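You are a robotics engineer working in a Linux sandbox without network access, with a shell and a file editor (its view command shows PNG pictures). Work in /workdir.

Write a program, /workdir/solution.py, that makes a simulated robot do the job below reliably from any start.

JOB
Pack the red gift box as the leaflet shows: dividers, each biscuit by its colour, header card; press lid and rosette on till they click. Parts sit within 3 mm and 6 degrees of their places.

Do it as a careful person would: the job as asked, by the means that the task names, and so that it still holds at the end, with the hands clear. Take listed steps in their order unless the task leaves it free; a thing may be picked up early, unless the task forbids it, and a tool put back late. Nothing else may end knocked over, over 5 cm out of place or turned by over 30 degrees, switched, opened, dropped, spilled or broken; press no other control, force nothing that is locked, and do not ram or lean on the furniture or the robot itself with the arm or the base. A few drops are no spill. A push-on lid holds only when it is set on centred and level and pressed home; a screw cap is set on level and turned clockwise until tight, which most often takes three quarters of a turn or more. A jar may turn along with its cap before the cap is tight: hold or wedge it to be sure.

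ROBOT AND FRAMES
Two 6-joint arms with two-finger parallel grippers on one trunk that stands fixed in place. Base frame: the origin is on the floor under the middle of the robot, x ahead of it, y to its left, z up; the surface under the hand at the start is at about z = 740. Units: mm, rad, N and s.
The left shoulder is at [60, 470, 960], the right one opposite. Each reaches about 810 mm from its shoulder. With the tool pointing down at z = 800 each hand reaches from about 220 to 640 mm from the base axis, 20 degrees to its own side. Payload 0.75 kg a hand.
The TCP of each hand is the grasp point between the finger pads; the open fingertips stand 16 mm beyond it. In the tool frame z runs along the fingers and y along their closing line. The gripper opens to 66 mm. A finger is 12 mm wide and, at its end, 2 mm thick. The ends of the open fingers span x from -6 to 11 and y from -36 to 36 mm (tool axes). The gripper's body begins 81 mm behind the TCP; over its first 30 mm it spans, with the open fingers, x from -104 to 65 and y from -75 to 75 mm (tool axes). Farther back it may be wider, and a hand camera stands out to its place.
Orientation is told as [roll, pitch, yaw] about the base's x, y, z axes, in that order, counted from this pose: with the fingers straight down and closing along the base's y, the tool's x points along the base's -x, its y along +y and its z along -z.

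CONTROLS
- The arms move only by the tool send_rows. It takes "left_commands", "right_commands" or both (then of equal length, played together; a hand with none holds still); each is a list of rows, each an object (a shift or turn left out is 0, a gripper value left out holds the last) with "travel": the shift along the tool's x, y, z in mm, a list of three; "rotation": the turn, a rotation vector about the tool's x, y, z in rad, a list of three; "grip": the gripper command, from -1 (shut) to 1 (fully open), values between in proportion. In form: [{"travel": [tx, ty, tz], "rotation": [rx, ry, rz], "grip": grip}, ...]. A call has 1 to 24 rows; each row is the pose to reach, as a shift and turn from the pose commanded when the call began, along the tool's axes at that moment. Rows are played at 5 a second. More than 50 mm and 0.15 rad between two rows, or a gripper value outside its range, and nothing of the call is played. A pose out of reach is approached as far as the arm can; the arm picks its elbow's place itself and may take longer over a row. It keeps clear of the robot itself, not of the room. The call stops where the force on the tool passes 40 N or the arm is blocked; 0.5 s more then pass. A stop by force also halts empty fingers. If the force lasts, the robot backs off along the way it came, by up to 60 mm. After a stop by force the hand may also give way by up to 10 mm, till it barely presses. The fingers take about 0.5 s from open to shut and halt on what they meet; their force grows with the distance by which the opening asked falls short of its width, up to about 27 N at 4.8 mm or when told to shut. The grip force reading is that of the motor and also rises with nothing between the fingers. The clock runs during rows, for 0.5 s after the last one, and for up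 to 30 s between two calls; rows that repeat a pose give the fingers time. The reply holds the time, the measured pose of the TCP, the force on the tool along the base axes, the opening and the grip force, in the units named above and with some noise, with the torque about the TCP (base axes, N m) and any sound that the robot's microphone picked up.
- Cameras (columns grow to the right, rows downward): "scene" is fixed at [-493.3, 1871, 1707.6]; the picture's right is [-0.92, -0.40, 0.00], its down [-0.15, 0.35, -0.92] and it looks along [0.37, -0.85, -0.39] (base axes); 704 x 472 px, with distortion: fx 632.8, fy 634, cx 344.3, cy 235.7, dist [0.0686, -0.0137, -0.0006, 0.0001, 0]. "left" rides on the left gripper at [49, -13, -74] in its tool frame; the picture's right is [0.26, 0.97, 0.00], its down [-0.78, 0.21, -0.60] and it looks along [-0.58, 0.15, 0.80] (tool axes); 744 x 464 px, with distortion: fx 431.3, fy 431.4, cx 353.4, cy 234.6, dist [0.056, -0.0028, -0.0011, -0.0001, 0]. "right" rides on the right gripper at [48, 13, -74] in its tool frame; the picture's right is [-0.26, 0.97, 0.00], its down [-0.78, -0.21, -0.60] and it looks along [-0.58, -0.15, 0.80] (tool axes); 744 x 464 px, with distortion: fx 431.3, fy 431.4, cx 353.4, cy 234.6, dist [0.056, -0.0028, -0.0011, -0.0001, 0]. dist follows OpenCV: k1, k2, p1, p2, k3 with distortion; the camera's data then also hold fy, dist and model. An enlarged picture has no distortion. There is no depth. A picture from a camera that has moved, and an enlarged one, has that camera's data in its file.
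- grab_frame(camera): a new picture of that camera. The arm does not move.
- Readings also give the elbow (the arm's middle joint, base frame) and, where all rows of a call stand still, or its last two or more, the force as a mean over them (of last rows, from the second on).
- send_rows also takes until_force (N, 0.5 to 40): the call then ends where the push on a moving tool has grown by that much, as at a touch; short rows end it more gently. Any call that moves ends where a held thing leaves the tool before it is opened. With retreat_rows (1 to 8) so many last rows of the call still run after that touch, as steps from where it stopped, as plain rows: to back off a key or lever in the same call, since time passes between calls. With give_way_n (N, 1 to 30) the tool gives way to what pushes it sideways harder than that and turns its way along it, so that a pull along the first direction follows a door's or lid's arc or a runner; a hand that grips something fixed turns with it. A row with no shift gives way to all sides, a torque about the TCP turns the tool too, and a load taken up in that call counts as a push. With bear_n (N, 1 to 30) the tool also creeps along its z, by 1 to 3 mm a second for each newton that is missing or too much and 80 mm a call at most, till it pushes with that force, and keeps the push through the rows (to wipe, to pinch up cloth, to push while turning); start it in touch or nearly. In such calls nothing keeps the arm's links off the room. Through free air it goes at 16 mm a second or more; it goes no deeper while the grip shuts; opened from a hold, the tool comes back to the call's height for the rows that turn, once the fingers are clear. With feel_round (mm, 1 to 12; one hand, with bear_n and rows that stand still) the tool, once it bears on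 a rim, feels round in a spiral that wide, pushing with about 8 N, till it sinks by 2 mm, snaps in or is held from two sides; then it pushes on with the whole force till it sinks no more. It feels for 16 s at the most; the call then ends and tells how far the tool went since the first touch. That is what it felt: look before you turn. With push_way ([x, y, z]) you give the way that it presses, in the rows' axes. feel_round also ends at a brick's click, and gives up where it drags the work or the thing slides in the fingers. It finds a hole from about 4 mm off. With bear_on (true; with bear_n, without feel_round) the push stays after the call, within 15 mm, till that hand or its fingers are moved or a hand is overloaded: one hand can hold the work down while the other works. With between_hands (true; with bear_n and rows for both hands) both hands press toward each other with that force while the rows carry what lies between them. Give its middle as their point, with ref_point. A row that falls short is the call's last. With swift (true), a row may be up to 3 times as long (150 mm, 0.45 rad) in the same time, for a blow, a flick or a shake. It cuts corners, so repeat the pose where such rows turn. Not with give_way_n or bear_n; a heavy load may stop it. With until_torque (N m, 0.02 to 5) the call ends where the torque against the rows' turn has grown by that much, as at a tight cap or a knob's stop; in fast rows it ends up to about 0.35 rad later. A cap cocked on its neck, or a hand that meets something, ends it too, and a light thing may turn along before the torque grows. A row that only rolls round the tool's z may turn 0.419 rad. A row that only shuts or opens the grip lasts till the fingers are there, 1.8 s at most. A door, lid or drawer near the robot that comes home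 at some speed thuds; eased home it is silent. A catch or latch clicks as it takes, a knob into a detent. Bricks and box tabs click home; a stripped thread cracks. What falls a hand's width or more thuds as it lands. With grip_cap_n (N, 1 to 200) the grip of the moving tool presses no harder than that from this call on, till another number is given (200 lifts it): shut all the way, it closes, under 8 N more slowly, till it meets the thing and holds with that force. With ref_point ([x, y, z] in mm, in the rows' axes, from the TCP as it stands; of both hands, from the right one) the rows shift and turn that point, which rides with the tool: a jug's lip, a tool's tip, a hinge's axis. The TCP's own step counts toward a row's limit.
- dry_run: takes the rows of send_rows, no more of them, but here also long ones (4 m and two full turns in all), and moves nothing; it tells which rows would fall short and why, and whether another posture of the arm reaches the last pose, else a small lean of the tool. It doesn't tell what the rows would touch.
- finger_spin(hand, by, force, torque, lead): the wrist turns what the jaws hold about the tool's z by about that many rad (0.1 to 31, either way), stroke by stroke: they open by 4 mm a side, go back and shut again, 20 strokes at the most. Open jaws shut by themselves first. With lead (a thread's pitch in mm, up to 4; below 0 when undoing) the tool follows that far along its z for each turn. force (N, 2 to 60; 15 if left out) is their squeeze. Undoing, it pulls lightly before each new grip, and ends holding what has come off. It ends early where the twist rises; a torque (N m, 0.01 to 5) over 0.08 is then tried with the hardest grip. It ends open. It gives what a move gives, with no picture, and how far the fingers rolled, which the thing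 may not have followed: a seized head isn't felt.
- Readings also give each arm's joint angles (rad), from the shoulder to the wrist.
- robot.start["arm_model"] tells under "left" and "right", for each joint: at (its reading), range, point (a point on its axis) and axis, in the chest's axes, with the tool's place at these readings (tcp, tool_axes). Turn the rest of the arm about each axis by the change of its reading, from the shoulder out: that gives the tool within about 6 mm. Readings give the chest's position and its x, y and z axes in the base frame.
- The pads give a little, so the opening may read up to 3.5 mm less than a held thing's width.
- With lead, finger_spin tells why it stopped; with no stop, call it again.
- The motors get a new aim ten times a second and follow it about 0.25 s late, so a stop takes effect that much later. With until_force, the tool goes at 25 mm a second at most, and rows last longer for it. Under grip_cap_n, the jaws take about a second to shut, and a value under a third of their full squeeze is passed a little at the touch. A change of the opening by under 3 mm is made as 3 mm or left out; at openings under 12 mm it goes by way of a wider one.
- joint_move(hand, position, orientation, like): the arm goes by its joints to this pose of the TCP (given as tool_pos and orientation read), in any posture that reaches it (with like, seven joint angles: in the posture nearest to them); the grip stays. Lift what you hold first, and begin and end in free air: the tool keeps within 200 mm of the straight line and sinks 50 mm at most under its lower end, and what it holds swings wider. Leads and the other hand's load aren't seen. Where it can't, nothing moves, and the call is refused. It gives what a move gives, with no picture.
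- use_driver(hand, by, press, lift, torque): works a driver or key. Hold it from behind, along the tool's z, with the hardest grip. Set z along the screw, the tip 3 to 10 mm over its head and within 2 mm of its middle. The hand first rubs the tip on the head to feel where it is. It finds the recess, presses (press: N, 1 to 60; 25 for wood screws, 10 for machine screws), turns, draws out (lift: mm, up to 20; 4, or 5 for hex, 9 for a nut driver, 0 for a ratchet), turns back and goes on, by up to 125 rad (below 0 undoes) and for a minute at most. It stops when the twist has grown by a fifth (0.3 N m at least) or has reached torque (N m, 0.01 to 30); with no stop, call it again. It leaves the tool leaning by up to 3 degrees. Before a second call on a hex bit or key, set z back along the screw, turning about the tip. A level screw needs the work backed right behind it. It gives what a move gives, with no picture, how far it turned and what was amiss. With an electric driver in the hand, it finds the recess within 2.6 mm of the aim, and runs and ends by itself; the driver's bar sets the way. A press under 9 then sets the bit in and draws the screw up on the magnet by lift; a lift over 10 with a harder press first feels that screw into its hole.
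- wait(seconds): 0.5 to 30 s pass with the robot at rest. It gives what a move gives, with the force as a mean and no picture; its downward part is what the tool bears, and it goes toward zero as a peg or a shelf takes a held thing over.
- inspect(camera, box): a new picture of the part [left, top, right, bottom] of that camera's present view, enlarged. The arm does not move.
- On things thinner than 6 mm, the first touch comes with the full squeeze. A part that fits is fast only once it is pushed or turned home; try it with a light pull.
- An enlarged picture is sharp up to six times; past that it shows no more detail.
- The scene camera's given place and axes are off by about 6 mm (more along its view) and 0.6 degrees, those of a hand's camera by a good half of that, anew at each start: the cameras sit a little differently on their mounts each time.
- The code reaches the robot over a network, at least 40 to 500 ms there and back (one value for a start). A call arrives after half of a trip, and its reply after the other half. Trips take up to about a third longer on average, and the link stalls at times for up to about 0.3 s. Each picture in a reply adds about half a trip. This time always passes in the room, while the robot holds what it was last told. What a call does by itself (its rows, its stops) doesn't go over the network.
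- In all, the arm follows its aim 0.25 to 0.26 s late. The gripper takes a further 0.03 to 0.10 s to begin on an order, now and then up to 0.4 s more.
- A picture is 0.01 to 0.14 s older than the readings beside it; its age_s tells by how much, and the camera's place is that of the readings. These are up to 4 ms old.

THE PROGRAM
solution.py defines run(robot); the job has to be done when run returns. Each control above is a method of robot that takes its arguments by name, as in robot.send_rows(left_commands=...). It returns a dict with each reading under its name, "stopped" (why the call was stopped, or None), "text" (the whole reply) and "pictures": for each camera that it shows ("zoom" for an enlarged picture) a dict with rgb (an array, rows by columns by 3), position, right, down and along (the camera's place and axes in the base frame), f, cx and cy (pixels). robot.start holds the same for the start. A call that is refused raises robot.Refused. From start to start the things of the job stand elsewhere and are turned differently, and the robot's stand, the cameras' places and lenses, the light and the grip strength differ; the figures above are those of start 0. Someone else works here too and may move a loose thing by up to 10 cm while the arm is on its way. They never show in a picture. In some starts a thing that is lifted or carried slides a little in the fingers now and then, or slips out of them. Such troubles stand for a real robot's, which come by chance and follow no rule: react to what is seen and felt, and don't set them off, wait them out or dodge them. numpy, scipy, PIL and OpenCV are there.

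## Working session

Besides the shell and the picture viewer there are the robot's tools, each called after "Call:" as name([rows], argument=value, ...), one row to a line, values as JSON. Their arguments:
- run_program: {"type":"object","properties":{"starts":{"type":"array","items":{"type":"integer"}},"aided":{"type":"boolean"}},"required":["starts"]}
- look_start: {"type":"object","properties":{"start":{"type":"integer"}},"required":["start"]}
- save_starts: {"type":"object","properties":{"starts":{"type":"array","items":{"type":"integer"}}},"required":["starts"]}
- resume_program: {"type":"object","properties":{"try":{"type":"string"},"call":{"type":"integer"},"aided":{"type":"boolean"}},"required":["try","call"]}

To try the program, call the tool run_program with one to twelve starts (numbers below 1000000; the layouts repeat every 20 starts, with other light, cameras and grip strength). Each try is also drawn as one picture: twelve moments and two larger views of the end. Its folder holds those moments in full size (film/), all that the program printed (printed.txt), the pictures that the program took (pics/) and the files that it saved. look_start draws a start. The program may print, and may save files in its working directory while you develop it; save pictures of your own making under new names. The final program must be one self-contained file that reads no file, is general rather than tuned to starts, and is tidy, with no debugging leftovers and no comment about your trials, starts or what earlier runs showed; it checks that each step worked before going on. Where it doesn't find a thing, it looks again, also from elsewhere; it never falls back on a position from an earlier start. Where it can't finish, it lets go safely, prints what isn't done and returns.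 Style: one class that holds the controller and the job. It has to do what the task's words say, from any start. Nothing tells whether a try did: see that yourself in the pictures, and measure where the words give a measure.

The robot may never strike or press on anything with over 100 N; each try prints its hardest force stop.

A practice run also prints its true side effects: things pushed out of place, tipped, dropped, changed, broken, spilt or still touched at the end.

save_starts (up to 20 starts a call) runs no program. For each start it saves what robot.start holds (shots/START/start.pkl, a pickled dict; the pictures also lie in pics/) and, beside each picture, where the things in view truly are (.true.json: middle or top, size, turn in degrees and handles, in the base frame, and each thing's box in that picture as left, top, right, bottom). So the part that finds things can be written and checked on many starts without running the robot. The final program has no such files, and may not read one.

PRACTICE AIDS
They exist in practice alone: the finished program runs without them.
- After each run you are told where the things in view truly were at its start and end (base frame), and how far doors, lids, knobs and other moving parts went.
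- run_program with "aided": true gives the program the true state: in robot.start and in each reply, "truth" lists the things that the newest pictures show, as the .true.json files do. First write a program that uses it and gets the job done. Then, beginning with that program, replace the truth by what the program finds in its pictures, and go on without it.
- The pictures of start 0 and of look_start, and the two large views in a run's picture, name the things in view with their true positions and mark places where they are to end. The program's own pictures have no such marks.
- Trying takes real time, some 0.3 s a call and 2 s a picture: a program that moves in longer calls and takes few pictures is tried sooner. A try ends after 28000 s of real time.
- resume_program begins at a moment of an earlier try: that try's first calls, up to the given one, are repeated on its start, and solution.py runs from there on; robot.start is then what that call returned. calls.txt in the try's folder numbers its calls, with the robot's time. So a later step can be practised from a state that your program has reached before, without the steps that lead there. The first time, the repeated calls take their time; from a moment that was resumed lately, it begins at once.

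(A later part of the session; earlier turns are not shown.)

View /workdir/runs/002_start1/pics/000_scene.png

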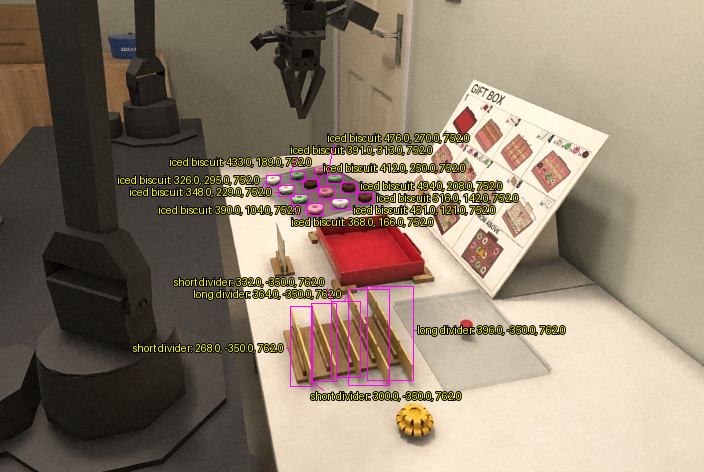

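View /workdir/runs/002_start1/pics/000_right.png

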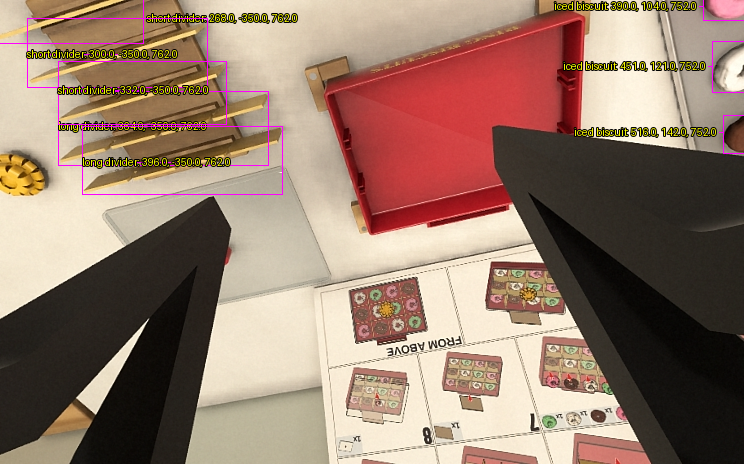

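View /workdir/runs/002_start1/pics/000_left.png

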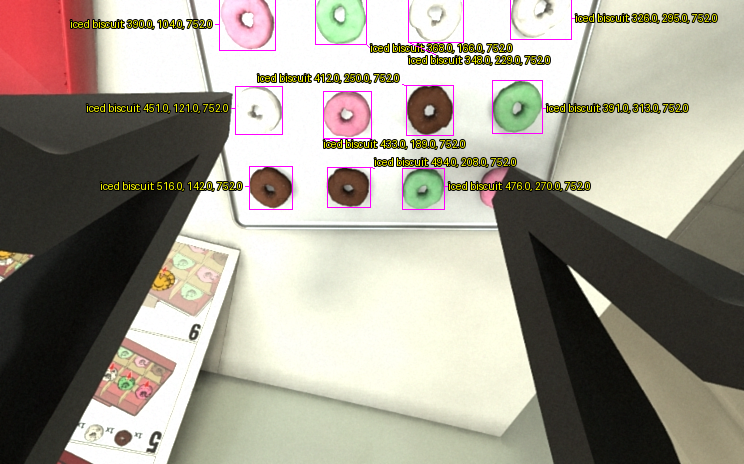

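View /workdir/tmp/m_scene0.jpg

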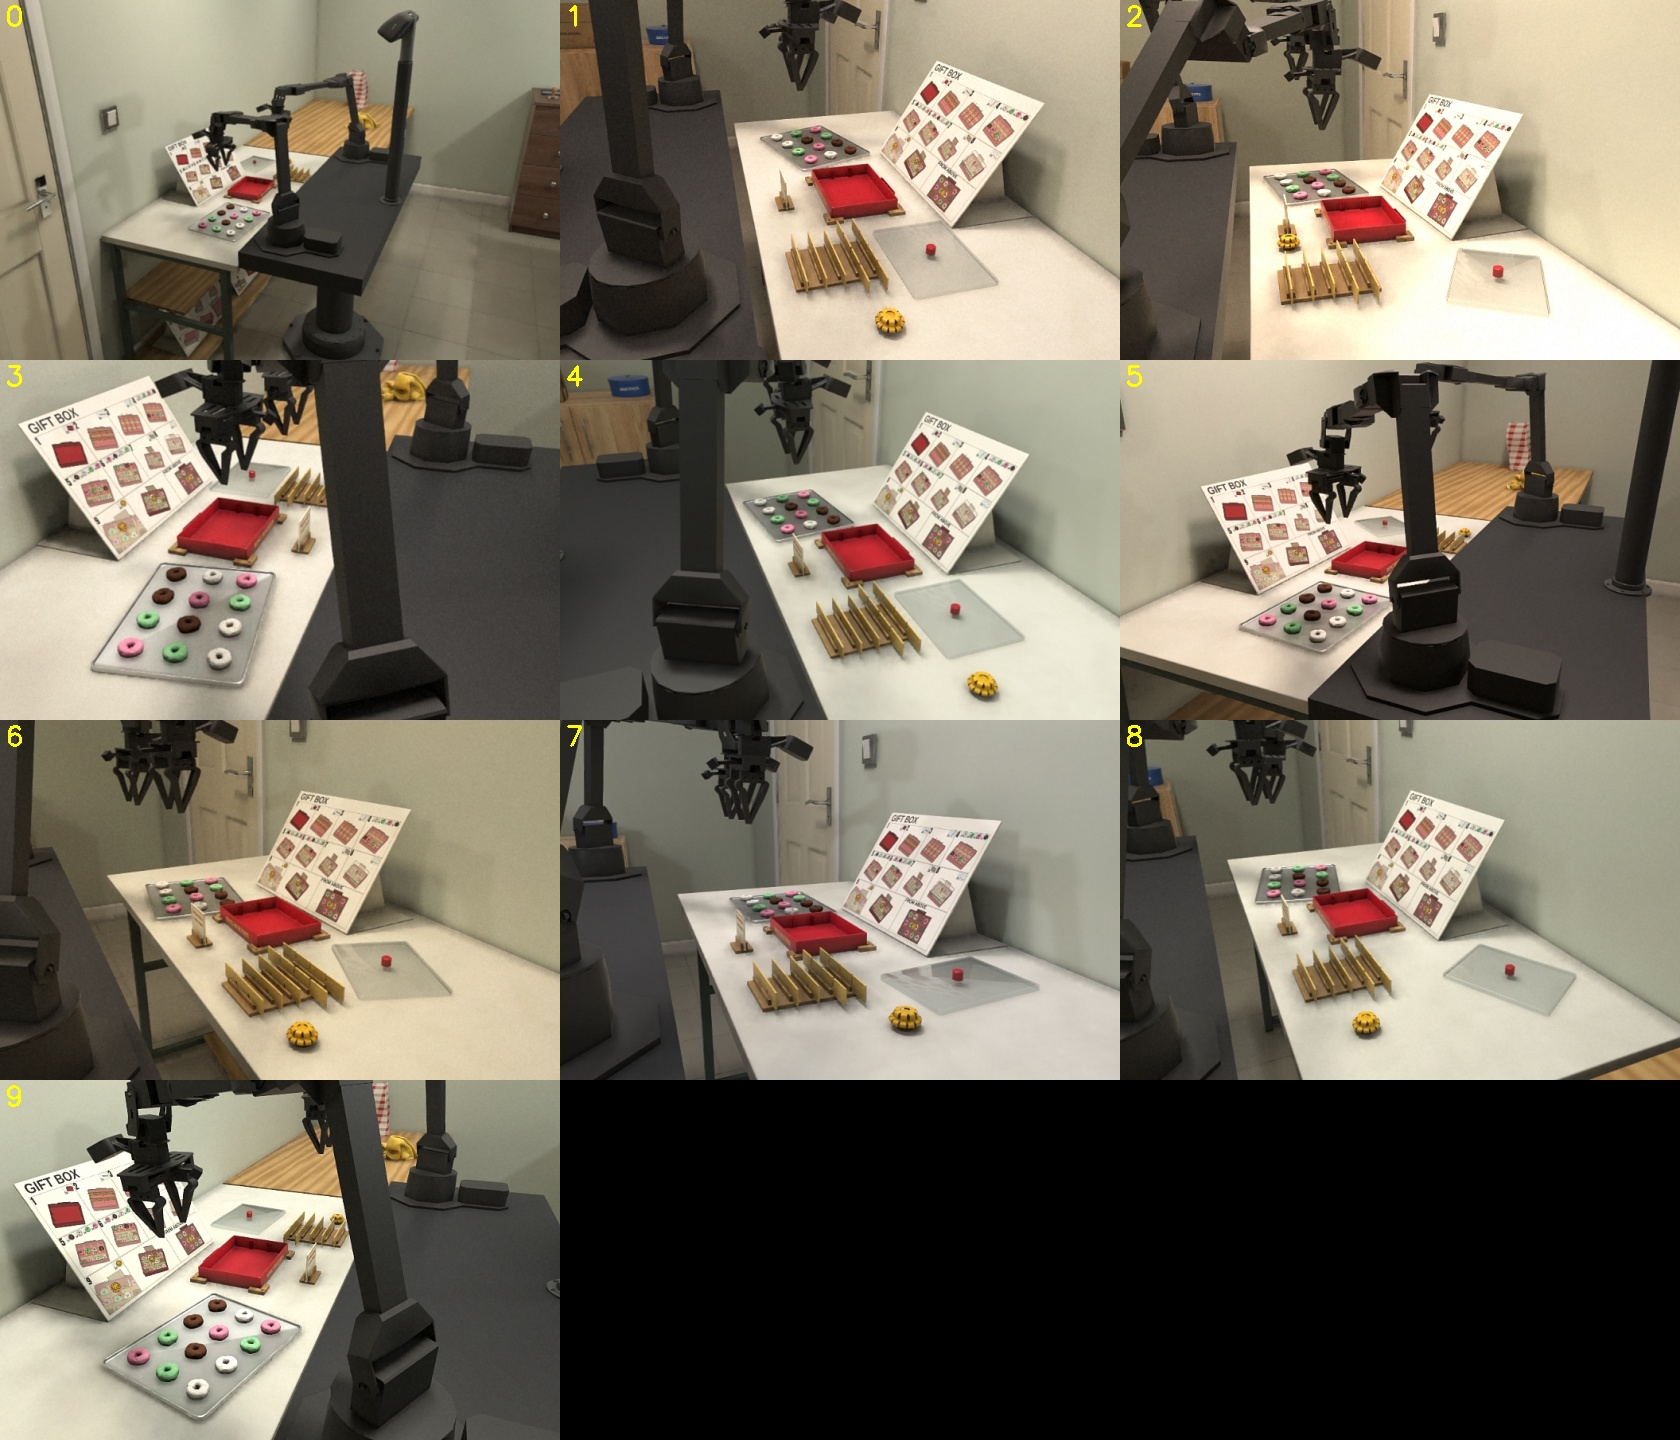

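View /workdir/tmp/m_right0.jpg

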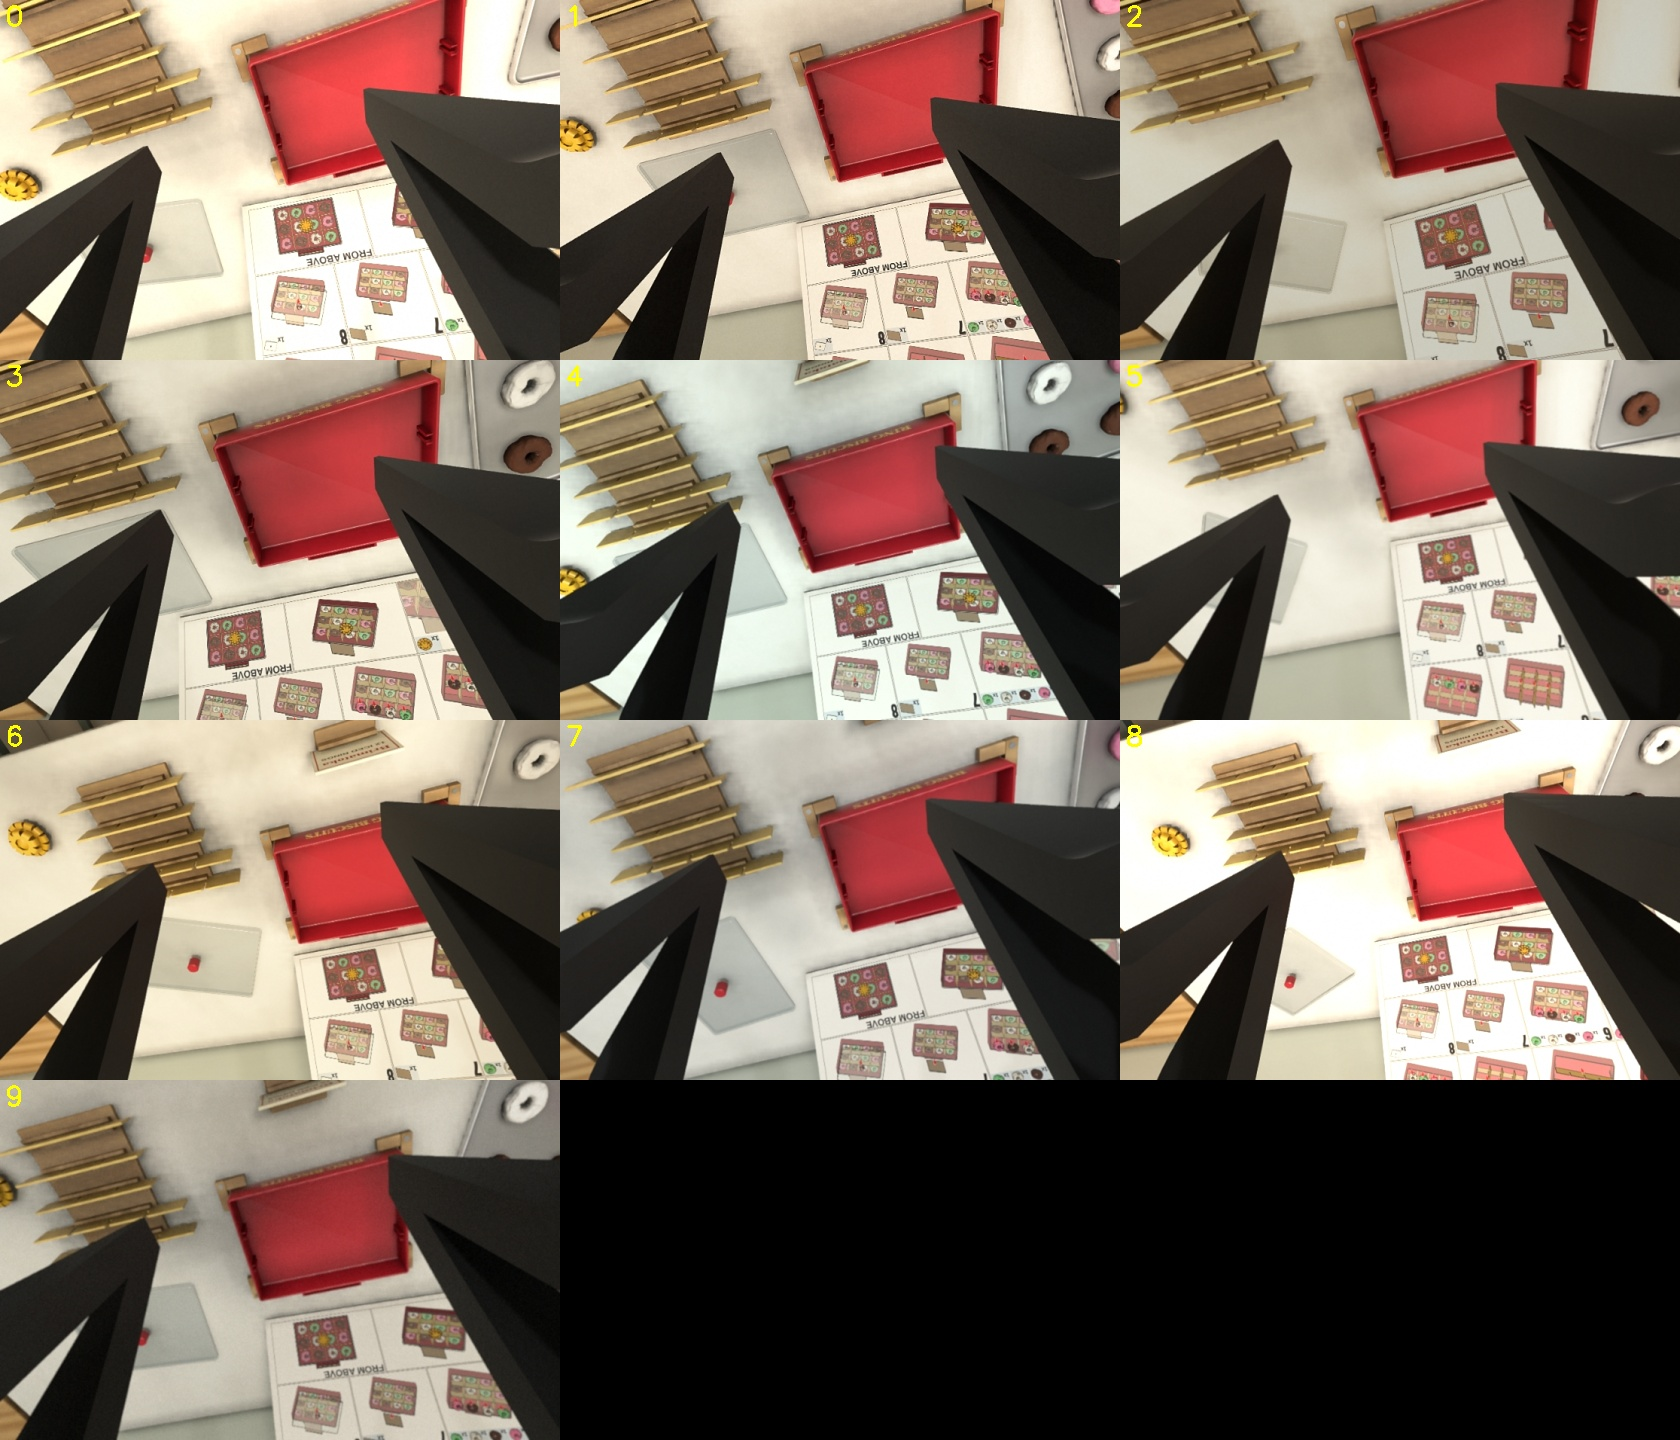

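View /workdir/tmp/m_scene1.jpg

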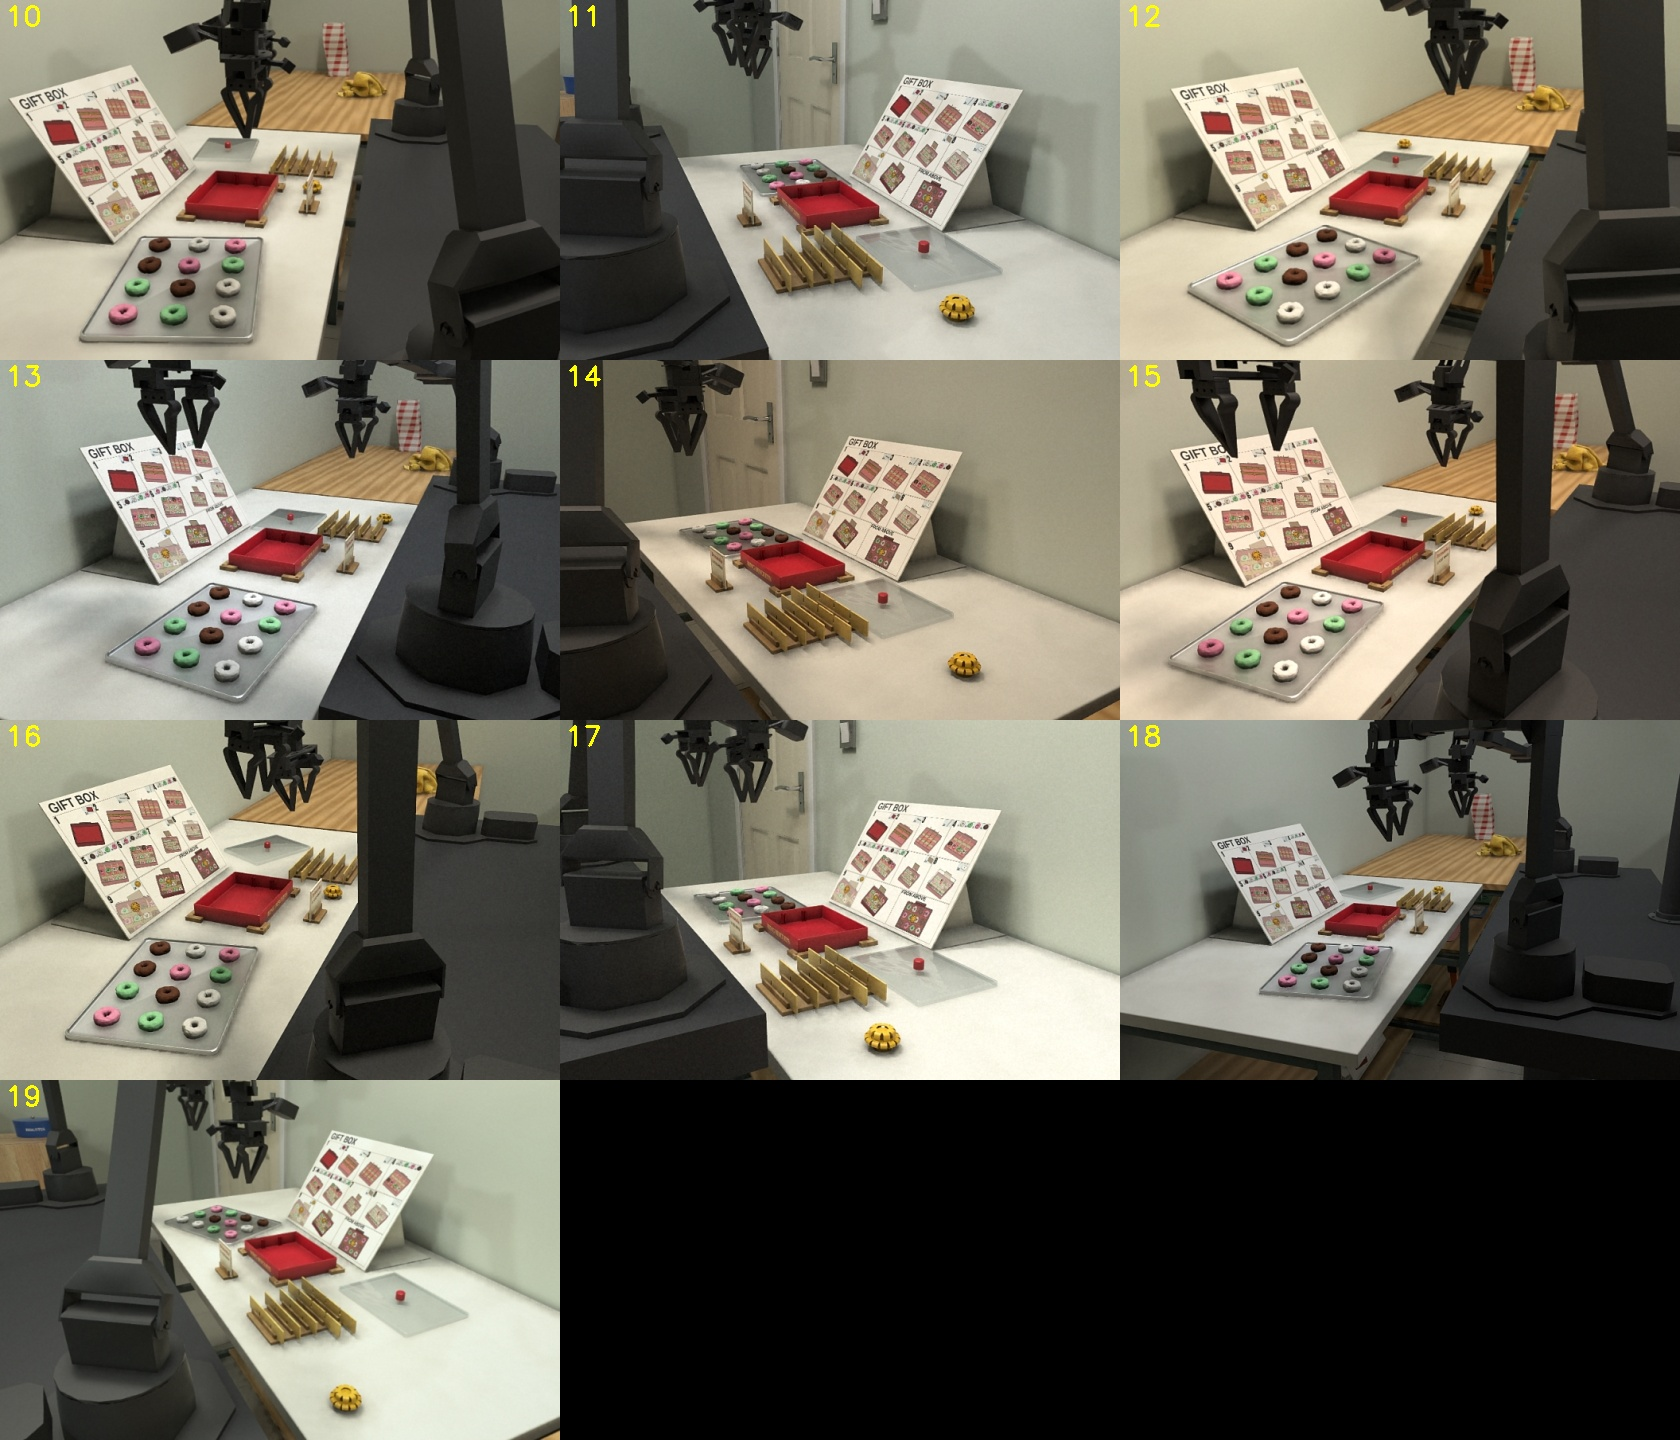

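```bash
cd /workdir; cat > tmp/t.py <<'E'
import json,glob,numpy as np
for i in range(20):
    th=json.load(open(f'shots/{i}/pics/000_scene.true.json'))['things']
    names=set()
    for f in glob.glob(f'shots/{i}/pics/*.true.json'):
        names|={t['name'] for t in json.load(open(f))['things']}
    b=np.array([t['centre'] for t in th if 'bisc' in t['name']])
    print(i,[ (t['name'][0],t['centre'][:2],t['yaw']) for t in th if 'div' in t['name']][1:3], len(b), b.mean(0).round(), b.min(0),b.max(0), names-{'iced biscuit','long divider','short divider'})
E
python3 tmp/t.py
```

```text
0 [('l', [396.0, -300.0], -90.0), ('s', [268.0, -300.0], -90.0)] 11 [381. 251. 752.] [314. 152. 752.] [459. 367. 752.] set()
1 [('l', [396.0, -350.0], -90.0), ('s', [268.0, -350.0], -90.0)] 11 [419. 208. 752.] [326. 104. 752.] [516. 313. 752.] set()
2 [('l', [396.0, -200.0], -90.0), ('s', [268.0, -200.0], -90.0)] 11 [374. 359. 752.] [294. 259. 752.] [461. 466. 752.] set()
3 [('l', [396.0, -350.0], -90.0), ('s', [268.0, -350.0], -90.0)] 11 [382. 162. 752.] [303.  63. 752.] [469. 270. 752.] set()
4 [('l', [396.0, -300.0], -90.0), ('s', [268.0, -300.0], -90.0)] 11 [353. 229. 752.] [277. 132. 752.] [436. 337. 752.] set()
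5 [('l', [396.0, -350.0], -90.0), ('s', [268.0, -350.0], -90.0)] 11 [395. 215. 752.] [329. 117. 752.] [471. 330. 752.] set()
6 [('l', [496.0, -300.0], -90.0), ('s', [368.0, -300.0], -90.0)] 11 [459. 215. 752.] [386. 112. 752.] [538. 335. 752.] set()
7 [('l', [446.0, -250.0], -90.0), ('s', [318.0, -250.0], -90.0)] 11 [496. 302. 752.] [431. 210. 752.] [572. 412. 752.] set()
8 [('l', [446.0, -250.0], -90.0), ('s', [318.0, -250.0], -90.0)] 11 [417. 278. 752.] [339. 172. 752.] [498. 400. 752.] set()
9 [('l', [396.0, -300.0], -90.0), ('s', [268.0, -300.0], -90.0)] 11 [374. 252. 752.] [294. 145. 752.] [456. 375. 752.] set()
10 [('l', [396.0, -400.0], -90.0), ('s', [268.0, -400.0], -90.0)] 11 [422. 156. 752.] [341.  56. 752.] [510. 263. 752.] set()
11 [('l', [396.0, -300.0], -90.0), ('s', [268.0, -300.0], -90.0)] 11 [452. 215. 752.] [390. 120. 752.] [527. 328. 752.] set()
12 [('l', [446.0, -400.0], -90.0), ('s', [318.0, -400.0], -90.0)] 11 [462. 173. 752.] [380.  64. 752.] [544. 297. 752.] set()
13 [('l', [396.0, -200.0], -90.0), ('s', [268.0, -200.0], -90.0)] 11 [396. 373. 752.] [333. 278. 752.] [471. 487. 752.] set()
14 [('l', [446.0, -300.0], -90.0), ('s', [318.0, -300.0], -90.0)] 11 [494. 236. 752.] [423. 141. 752.] [573. 345. 752.] set()
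15 [('l', [446.0, -250.0], -90.0), ('s', [318.0, -250.0], -90.0)] 11 [463. 295. 752.] [390. 199. 752.] [545. 404. 752.] set()
16 [('l', [396.0, -300.0], -90.0), ('s', [268.0, -300.0], -90.0)] 11 [414. 265. 752.] [332. 165. 752.] [503. 373. 752.] set()
17 [('l', [396.0, -400.0], -90.0), ('s', [268.0, -400.0], -90.0)] 11 [404. 142. 752.] [342.  49. 752.] [479. 255. 752.] set()
18 [('l', [496.0, -250.0], -90.0), ('s', [368.0, -250.0], -90.0)] 11 [484. 300. 752.] [405. 201. 752.] [570. 408. 752.] set()
19 [('l', [446.0, -250.0], -90.0), ('s', [318.0, -250.0], -90.0)] 11 [438. 308. 752.] [336. 201. 752.] [542. 409. 752.] set()
```

```bash
cd /workdir; cat > tmp/base.py <<'E'
import numpy as np, cv2, pickle, time
from scipy.spatial.transform import Rotation as Rot
R0=np.diag([-1.,1.,-1.])
def ori(r,p,y): return Rot.from_euler('xyz',[r,p,y]).as_matrix()@R0
class X:
    def __init__(s,robot):
        s.r=robot; s.last=robot.start; s.n=0; s.log=[]
    def pose(s,h):
        return np.array(s.last[h+'_tool_pos'],float), ori(*s.last[h+'_orientation'])
    def call(s,name,tag='',**k):
        r=getattr(s.r,name)(**k)
        s.n+=1
        if 'left_tool_pos' in r: s.last=r
        s.log.append((name,tag,k,r))
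        return r
    def goto(s,h,p,R,grip=None,step=40,tag='',**k):
        p0,Rc=s.pose(h)
        d=Rc.T@(np.array(p,float)-p0); w=Rot.from_matrix(Rc.T@R).as_rotvec()
        n=int(max(1,np.ceil(np.linalg.norm(d)/step),np.ceil(np.linalg.norm(w)/0.13)))
        assert n<=24
        rows=[dict(travel=list(map(float,d*(i+1)/n)),rotation=list(map(float,w*(i+1)/n))) for i in range(n)]
        if grip is not None:
            for r in rows: r['grip']=grip
        r=s.call('send_rows',tag,**{h+'_commands':rows},**k)
        p1,R1=s.pose(h)
        print(s.n,tag,'goto',h,np.round(p,1),'err',np.round(p1-p,1),np.round(np.degrees(Rot.from_matrix(R1@R.T).as_rotvec()),2),r['stopped'],list(r['pictures']),r[h+'_ft_force'],r['t'])
        return r
    def zoom(s,cam,box,tag=''):
        return s.call('inspect',tag,camera=cam,box=[int(b) for b in box])
    def save(s): pickle.dump((s.r.start,s.log),open('log.pkl','wb'))
E
cat tmp/base.py > solution.py; cat >> solution.py <<'E'
def run(robot):
    x=X(robot)
    print([a for a in dir(robot) if not a.startswith('_')])
    t=time.time()
    r=x.zoom('scene',[410,70,620,300]); print(r.keys(), r['text'], {k:(v if k!='rgb' else v.shape) for k,v in r['pictures']['zoom'].items()},time.time()-t)
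    r=x.goto('left',[350,330,1000],ori(0,0,0)); print(r['text'], time.time()-t)
    r=x.goto('right',[380,-60,1000],ori(0,-0.5,0.27)); print(r['text'], time.time()-t)
    r=x.call('grab_frame',camera='right'); print(r['text'], time.time()-t)
    r=x.call('wait',seconds=0.5); print(r['text'], time.time()-t)
    r=x.goto('right',[330,-60,1050],ori(0,-0.3,0.27))
    r=x.call('grab_frame',camera='right')
    r=x.call('dry_run',right_commands=[dict(travel=[-400,0,0])]); print(r)
    x.save()
E
```

```text
(no output)
```

Call:
run_program(starts=[1], aided=true)

```text
start 1: the program ran to its end; ended at 6 s after 8 calls; force stops 0; side effects: none; picture: runs/003_start1/film.png
truly, at the start (base frame, mm): long divider middle [364.0, -350.0, 762.0], turned -90.0 degrees; long divider middle [396.0, -350.0, 762.0], turned -90.0 degrees; short divider middle [268.0, -350.0, 762.0], turned -90.0 degrees; short divider middle [300.0, -350.0, 762.0], turned -90.0 degrees; short divider middle [332.0, -350.0, 762.0], turned -90.0 degrees; iced biscuit middle [412.0, 250.0, 752.0], turned -120.0 degrees; iced biscuit middle [390.0, 104.0, 752.0], turned -25.0 degrees; iced biscuit middle [368.0, 166.0, 752.0], turned -8.0 degrees; iced biscuit middle [326.0, 295.0, 752.0], turned 54.0 degrees; iced biscuit middle [433.0, 189.0, 752.0], turned 45.0 degrees; iced biscuit middle [391.0, 313.0, 752.0], turned -178.0 degrees; iced biscuit middle [348.0, 229.0, 752.0], turned -27.0 degrees; iced biscuit middle [494.0, 208.0, 752.0], turned -73.0 degrees; iced biscuit middle [476.0, 270.0, 752.0], turned 146.0 degrees; iced biscuit middle [451.0, 121.0, 752.0], turned -94.0 degrees; iced biscuit middle [516.0, 142.0, 752.0], turned -102.0 degrees
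truly, at the end (base frame, mm): long divider middle [364.0, -350.0, 762.0], turned -90.0 degrees; long divider middle [396.0, -350.0, 762.0], turned -90.0 degrees; short divider middle [268.0, -350.0, 762.0], turned -90.0 degrees; short divider middle [300.0, -350.0, 762.0], turned -90.0 degrees; short divider middle [332.0, -350.0, 762.0], turned -90.0 degrees; iced biscuit middle [412.0, 250.0, 752.0], turned -120.0 degrees; iced biscuit middle [390.0, 104.0, 752.0], turned -25.0 degrees; iced biscuit middle [368.0, 166.0, 752.0], turned -8.0 degrees; iced biscuit middle [326.0, 295.0, 752.0], turned 54.0 degrees; iced biscuit middle [433.0, 189.0, 752.0], turned 45.0 degrees; iced biscuit middle [391.0, 313.0, 752.0], turned -178.0 degrees; iced biscuit middle [348.0, 229.0, 752.0], turned -27.0 degrees; iced biscuit middle [494.0, 208.0, 752.0], turned -73.0 degrees; iced biscuit middle [476.0, 270.0, 752.0], turned 146.0 degrees; iced biscuit middle [451.0, 121.0, 752.0], turned -94.0 degrees; iced biscuit middle [516.0, 142.0, 752.0], turned -102.0 degrees
osture reaches the last pose from here)', 'right hand would fall short': 'row 1 (row 1: the arm is stretched; short by 301.0 mm and 0.0 rad; no clear posture reaches the last pose from here)', 'truth': [{'name': 'long divider', 'centre': [364.0, -350.0, 762.0], 'size': [190.0, 2.0, 28.0], 'yaw': -90.0, 'tilt': 0, 'foot_top_z': [748.0, 776.0]}, {'name': 'long divider', 'centre': [396.0, -350.0, 762.0], 'size': [190.0, 2.0, 28.0], 'yaw': -90.0, 'tilt': 0, 'foot_top_z': [748.0, 776.0]}, {'name': 'short divider', 'centre': [268.0, -350.0, 762.0], 'size': [141.0, 2.0, 28.0], 'yaw': -90.0, 'tilt': 0, 'foot_top_z': [748.0, 776.0]}, {'name': 'short divider', 'centre': [300.0, -350.0, 762.0], 'size': [141.0, 2.0, 28.0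], 'yaw': -90.0, 'tilt': 0, 'foot_top_z': [748.0, 776.0]}, {'name': 'short divider', 'centre': [332.0, -350.0, 762.0], 'size': [141.0, 2.0, 28.0], 'yaw': -90.0, 'tilt': 0, 'foot_top_z': [748.0, 776.0]}, {'name': 'iced biscuit', 'centre': [412.0, 250.0, 752.0], 'size': [37.0, 37.0, 16.0], 'yaw': -120.0, 'tilt': 0, 'foot_top_z': [744.0, 760.0]}, {'name': 'iced biscuit', 'centre': [390.0, 104.0, 752.0], 'size': [37.0, 37.0, 16.0], 'yaw': -25.0, 'tilt': 0, 'foot_top_z': [744.0, 760.0]}, {'name': 'iced biscuit', 'centre': [368.0, 166.0, 752.0], 'size': [37.0, 37.0, 16.0], 'yaw': -8.0, 'tilt': 0, 'foot_top_z': [744.0, 760.0]}, {'name': 'iced biscuit', 'centre': [326.0, 295.0, 752.0], 'size': [37.0, 37.0, 16.0], 'yaw': 54.0, 'tilt': 0, 'foot_top_z': [744.0, 760.0]}, {'name': 'iced biscuit', 'centre': [433.0, 189.0, 752.0], 'size': [37.0, 37.0, 16.0], 'yaw': 45.0, 'tilt': 0, 'foot_top_z': [744.0, 760.0]}, {'name': 'iced biscuit', 'centre': [391.0, 313.0, 752.0], 'size': [37.0, 37.0, 16.0], 'yaw': -178.0, 'tilt': 0, 'foot_top_z': [744.0, 760.0]}, {'name': 'iced biscuit', 'centre': [348.0, 229.0, 752.0], 'size': [37.0, 37.0, 16.0], 'yaw': -27.0, 'tilt': 0, 'foot_top_z': [744.0, 760.0]}, {'name': 'iced biscuit', 'centre': [494.0, 208.0, 752.0], 'size': [37.0, 37.0, 16.0], 'yaw': -73.0, 'tilt': 0, 'foot_top_z': [744.0, 760.0]}, {'name': 'iced biscuit', 'centre': [476.0, 270.0, 752.0], 'size': [37.0, 37.0, 16.0], 'yaw': 146.0, 'tilt': 0, 'foot_top_z': [744.0, 760.0]}, {'name': 'iced biscuit', 'centre': [451.0, 121.0, 752.0], 'size': [37.0, 37.0, 16.0], 'yaw': -94.0, 'tilt': 0, 'foot_top_z': [744.0, 760.0]}, {'name': 'iced biscuit', 'centre': [516.0, 142.0, 752.0], 'size': [37.0, 37.0, 16.0], 'yaw': -102.0, 'tilt': 0, 'foot_top_z': [744.0, 760.0]}], 'pictures': {}}
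```

```bash
cd /workdir/runs/003_start1; ls -R; cat calls.txt; cut -c1-700 printed.txt
```

```text
.:
calls.txt
film
film.png
log.pkl
pics
printed.txt
solution.py

./film:
00_0s.png
01_0s.png
02_0s.png
03_6s.png
04_6s.png
05_6s.png
06_6s.png
07_6s.png
08_6s.png
09_6s.png
10_6s.png
11_6s.png

./pics:
000_left.json
000_left.png
000_right.json
000_right.png
000_scene.json
000_scene.png
001_zoom.json
001_zoom.png
004_right.json
004_right.png
008_right.json
008_right.png
1 0.1 s inspect
2 1.6 s send_rows
3 3.4 s send_rows
4 3.6 s grab_frame
5 4.8 s wait
6 5.8 s send_rows
7 5.9 s grab_frame
8 6.0 s dry_run
['Refused', 'start']
dict_keys(['stopped', 'text', '2.08 times; it has an f, cx and cy of its own', 'truth', 'pictures']) 2.08 times; it has an f, cx and cy of its own {'position': array([ 161.8, -948.3, 1245.6]), 'right': array([ 0.9634, -0.268 ,  0.    ]), 'down': array([-0.1241, -0.4461, -0.8863]), 'along': array([ 0.2375,  0.8539, -0.4631]), 'f': 1114.1, 'cx': 3.0, 'cy': 340.5, 'age_s': 0.089, 'rgb': (474, 704, 3)} 0.7786228656768799
2  goto left [ 350  330 1000] err [ 1.4 -3.1 -2.3] [ 0.29  0.69 -0.  ] None [] [9.8, -5.7, 3.4] 1.6
t: 1.6
left_tool_pos: [351.4, 326.9, 997.7]
left_orientation: [0.005, 0.012, 0.0]
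left_ft_force: [9.8, -5.7, 3.4]
left_ft_torque: [0.21, 0.27, -0.03]
left_finger_gap: 66.0
left_finger_force: 0.1
left_joint angles: [0.456, -0.082, 0.0, 1.874, 0.0, 1.363, 0.454]
left_elbow: [90.9, 455.1, 1264.0]
right_tool_pos: [314.6, -162.6, 1050.1]
right_orientation: [-0.011, 0.009, 0.002]
right_ft_force: [0.1, 0.7, 0.9]
right_ft_torque: [0.03, 0.05, 0.04]
right_finger_gap: 66.0
right_finger_force: 0.1
right_joint angles: [0.88, 0.143, 0.0, 1.422, 0.0, 1.59, 0.878]
right_elbow: [125.1, -391.1, 1248.0]
left joints allow a turn about the tool's z of: [3.491, -2.618]
chest position: [-0.1, 0.0, 960.2]
chest axes: [[1.0, 0.0, 0.0], [0.0, 1.0, 0.0], [0.0, 0.0, 1.0]] 1.4668798446655273
3  goto right [ 380  -60 1000] err [-1.8 -0.7  3. ] [ 0.09 -0.15 -0.14] None [] [-2.1, -4.3, 0.7] 3.4
t: 3.4
left_tool_pos: [351.4, 328.4, 997.4]
left_orientation: [0.005, 0.014, 0.002]
left_ft_force: [8.2, -4.8, 3.6]
left_ft_torque: [0.24, 0.28, 0.03]
left_finger_gap: 66.0
left_finger_force: 0.0
left_joint angles: [0.452, -0.084, 0.0, 1.878, 0.002, 1.361, 0.45]
left_elbow: [90.9, 455.1, 1264.0]
right_tool_pos: [378.2, -60.7, 1003.0]
right_orientation: [0.001, -0.503, 0.267]
right_ft_force: [-2.1, -4.3, 0.7]
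right_ft_torque: [-0.12, 0.16, -0.08]
right_finger_gap: 66.0
right_finger_force: 0.1
right_joint angles: [1.038, 0.312, 0.0, 1.422, -0.391, 1.065, 0.902]
right_elbow: [135.9, -342.0, 1226.9]
right joints allow a turn about the tool's z of: [2.094, -3.84]
chest position: [-0.1, 0.0, 960.2]
chest axes: [[1.0, 0.0, 0.0], [0.0, 1.0, 0.0], [0.0, 0.0, 1.0]] 2.1708383560180664
taken 2.9761881828308105
t: 4.8
left_tool_pos: [351.2, 328.5, 997.4]
left_orientation: [0.005, 0.014, 0.002]
left_ft_force: [8.8, -4.3, 1.2]
left_mean force: [8.7, -4.9, 2.38]
left_ft_torque: [0.26, 0.23, -0.03]
left_finger_gap: 66.0
left_finger_force: 0.1
left_joint angles: [0.45, -0.084, 0.0, 1.88, 0.002, 1.361, 0.45]
left_elbow: [90.9, 455.1, 1264.0]
right_tool_pos: [378.2, -60.6, 1003.0]
right_orientation: [0.001, -0.503, 0.267]
right_ft_force: [-4.1, -6.8, -1.2]
right_mean force: [-3.59, -6.61, -1.22]
right_ft_torque: [0.04, -0.06, 0.02]
right_finger_gap: 66.0
right_finger_force: 0.1
right_joint angles: [1.038, 0.312, 0.0, 1.422, -0.391, 1.065, 0.902]
right_elbow: [135.9, -342.0, 1226.9]
chest position: [-0.1, 0.0, 960.2]
chest axes: [[1.0, 0.0, 0.0], [0.0, 1.0, 0.0], [0.0, 0.0, 1.0]] 3.4319679737091064
6  goto right [ 330  -60 1050] err [ 1.9 -0.6 -3.2] [-0.22 -0.24  0.03] None [] [-5.9, -12.7, -5.8] 5.8
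{'stopped': None, 'text': 'right hand would fall short: row 1 (row 1: the arm is stretched; short by 301.0 mm and 0.0 rad; no clear posture reaches the last pose from here)', 'right hand would fall short': 'row 1 (row 1: the arm is stretched; short by 301.0 mm and 0.0 rad; no clear posture reaches the last pose from here)', 'truth': [{'name': 'long divider', 'centre': [364.0, -350.0, 762.0], 'size': [190.0, 2.0, 28.0], 'yaw': -90.0, 'tilt': 0, 'foot_top_z': [748.0, 776.0]}, {'name': 'long divider', 'centre': [396.0, -350.0, 762.0], 'size': [190.0, 2.0, 28.0], 'yaw': -90.0, 'tilt': 0, 'foot_top_z': [748.0, 776.0]}, {'name': 'short divider', 'centre': [268.0, -350.0, 762.0], 'size': [141.0, 2.
```

View /workdir/runs/003_start1/film.png

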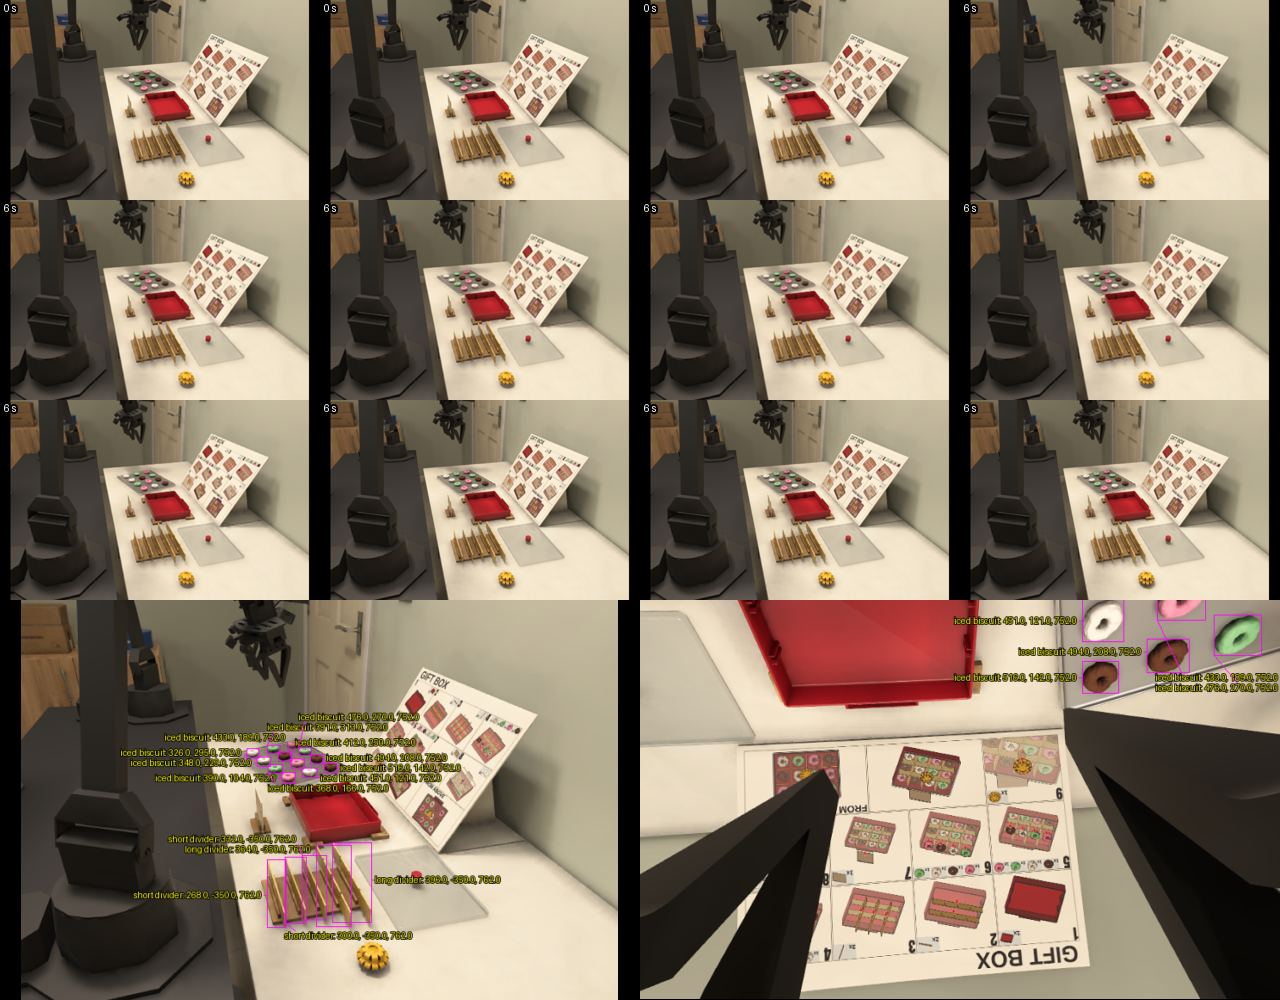

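```bash
cd /workdir; cat tmp/base.py > solution.py; cat >> solution.py <<'E'
def lookat(x,h,P,half,tag=''):
    c=x.cam
    v=np.array(P)-c['position']; z=v@c['along']
    u=c['cx']+c['f']*(v@c['right'])/z; w=c['cy']+c['f']*(v@c['down'])/z
    return x.zoom(h,[max(0,u-half*1.6),max(0,w-half),min(744,u+half*1.6),min(464,w+half)],tag)
def run(robot):
    x=X(robot)
    x.goto('left',[350,380,1000],ori(0,0,0))
    x.goto('right',[380,-30,1040],ori(0,-0.5,0.27))
    x.call('grab_frame',camera='right')
    x.zoom('right',[180,20,560,260])
    x.goto('right',[400,-30,1040],ori(0,-0.75,0.27))
    x.call('grab_frame',camera='right')
    x.zoom('right',[180,0,560,240])
    x.goto('right',[400,-120,1000],ori(0,-0.5,0.27))
    x.call('grab_frame',camera='right')
    x.zoom('right',[230,0,500,170])
    x.zoom('right',[230,130,500,300])
    x.goto('right',[400,50,1000],ori(0,-0.5,0.27))
    x.call('grab_frame',camera='right')
    x.zoom('right',[230,0,500,170])
    x.zoom('right',[230,130,500,300])
    # box
    x.goto('right',[400,-50,880],ori(0,0,0.0))
    x.call('grab_frame',camera='right')
    x.goto('right',[330,-50,900],ori(0,0,0.27))
    x.call('grab_frame',camera='right')
    x.zoom('right',[180,0,560,240])
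    # rack
    x.goto('right',[300,-350,900],ori(0,0,0.27))
    x.call('grab_frame',camera='right')
    x.goto('right',[230,-350,830],ori(0,-0.4,0.27))
    x.call('grab_frame',camera='right')
    x.zoom('right',[180,0,560,240])
    x.zoom('scene',[270,270,430,390])
    x.zoom('scene',[380,390,450,450])
    x.zoom('scene',[250,210,320,290])
    x.zoom('scene',[300,200,440,300])
    x.zoom('scene',[380,280,560,400])
    x.save()
E
```

```text
(no output)
```

Call:
run_program(starts=[1])

```text
start 1: the program ran to its end; ended at 18 s after 30 calls; force stops 0; side effects: none; picture: runs/004_start1/film.png
truly, at the start (base frame, mm): long divider middle [364.0, -350.0, 762.0], turned -90.0 degrees; long divider middle [396.0, -350.0, 762.0], turned -90.0 degrees; short divider middle [268.0, -350.0, 762.0], turned -90.0 degrees; short divider middle [300.0, -350.0, 762.0], turned -90.0 degrees; short divider middle [332.0, -350.0, 762.0], turned -90.0 degrees; iced biscuit middle [412.0, 250.0, 752.0], turned -120.0 degrees; iced biscuit middle [390.0, 104.0, 752.0], turned -25.0 degrees; iced biscuit middle [368.0, 166.0, 752.0], turned -8.0 degrees; iced biscuit middle [326.0, 295.0, 752.0], turned 54.0 degrees; iced biscuit middle [433.0, 189.0, 752.0], turned 45.0 degrees; iced biscuit middle [391.0, 313.0, 752.0], turned -178.0 degrees; iced biscuit middle [348.0, 229.0, 752.0], turned -27.0 degrees; iced biscuit middle [494.0, 208.0, 752.0], turned -73.0 degrees; iced biscuit middle [476.0, 270.0, 752.0], turned 146.0 degrees; iced biscuit middle [451.0, 121.0, 752.0], turned -94.0 degrees; iced biscuit middle [516.0, 142.0, 752.0], turned -102.0 degrees
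truly, at the end (base frame, mm): long divider middle [364.0, -350.0, 762.0], turned -90.0 degrees; long divider middle [396.0, -350.0, 762.0], turned -90.0 degrees; short divider middle [268.0, -350.0, 762.0], turned -90.0 degrees; short divider middle [300.0, -350.0, 762.0], turned -90.0 degrees; short divider middle [332.0, -350.0, 762.0], turned -90.0 degrees; iced biscuit middle [412.0, 250.0, 752.0], turned -120.0 degrees; iced biscuit middle [390.0, 104.0, 752.0], turned -25.0 degrees; iced biscuit middle [368.0, 166.0, 752.0], turned -8.0 degrees; iced biscuit middle [326.0, 295.0, 752.0], turned 54.0 degrees; iced biscuit middle [433.0, 189.0, 752.0], turned 45.0 degrees; iced biscuit middle [391.0, 313.0, 752.0], turned -178.0 degrees; iced biscuit middle [348.0, 229.0, 752.0], turned -27.0 degrees; iced biscuit middle [494.0, 208.0, 752.0], turned -73.0 degrees; iced biscuit middle [476.0, 270.0, 752.0], turned 146.0 degrees; iced biscuit middle [451.0, 121.0, 752.0], turned -94.0 degrees; iced biscuit middle [516.0, 142.0, 752.0], turned -102.0 degrees
1  goto left [ 350  380 1000] err [ 1.4 -2.7 -2.4] [ 0.12  0.8  -0.12] None [] [10.2, -3.8, 3.5] 1.6
2  goto right [ 380  -30 1040] err [-3.7 -2.9  1.3] [-0.35  0.5  -0.4 ] None [] [-7.6, -14.2, -5.5] 3.2
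5  goto right [ 400  -30 1040] err [  4.5   5.7 -13.8] [-0.98  0.2   0.1 ] None [] [8.9, 16.8, 2.7] 5.0
8  goto right [ 400 -120 1000] err [2.2 1.5 2.7] [ 0.68 -0.41  0.13] None [] [8.8, 12.3, 2.1] 6.6
12  goto right [ 400   50 1000] err [-1.6 -5.7 10.4] [ 0.41 -0.54 -0.15] None [] [-11.0, -21.8, -6.6] 8.8
16  goto right [400 -50 880] err [ 0.3  3.  -4.5] [-0.11  0.11  0.17] None [] [8.2, 10.9, 1.7] 11.0
18  goto right [330 -50 900] err [ 0.1 -1.5 -8.8] [-1.03  0.73 -0.34] None [] [9.9, 16.3, -0.1] 12.4
21  goto right [ 300 -350  900] err [1.7 3.6 2.9] [ 1.53 -0.16  0.75] None [] [9.8, 4.4, 1.0] 14.9
23  goto right [ 230 -350  830] err [ 3.1 -1.   5. ] [ 0.56 -0.68 -1.22] None [] [4.2, 4.2, 1.7] 16.6
```

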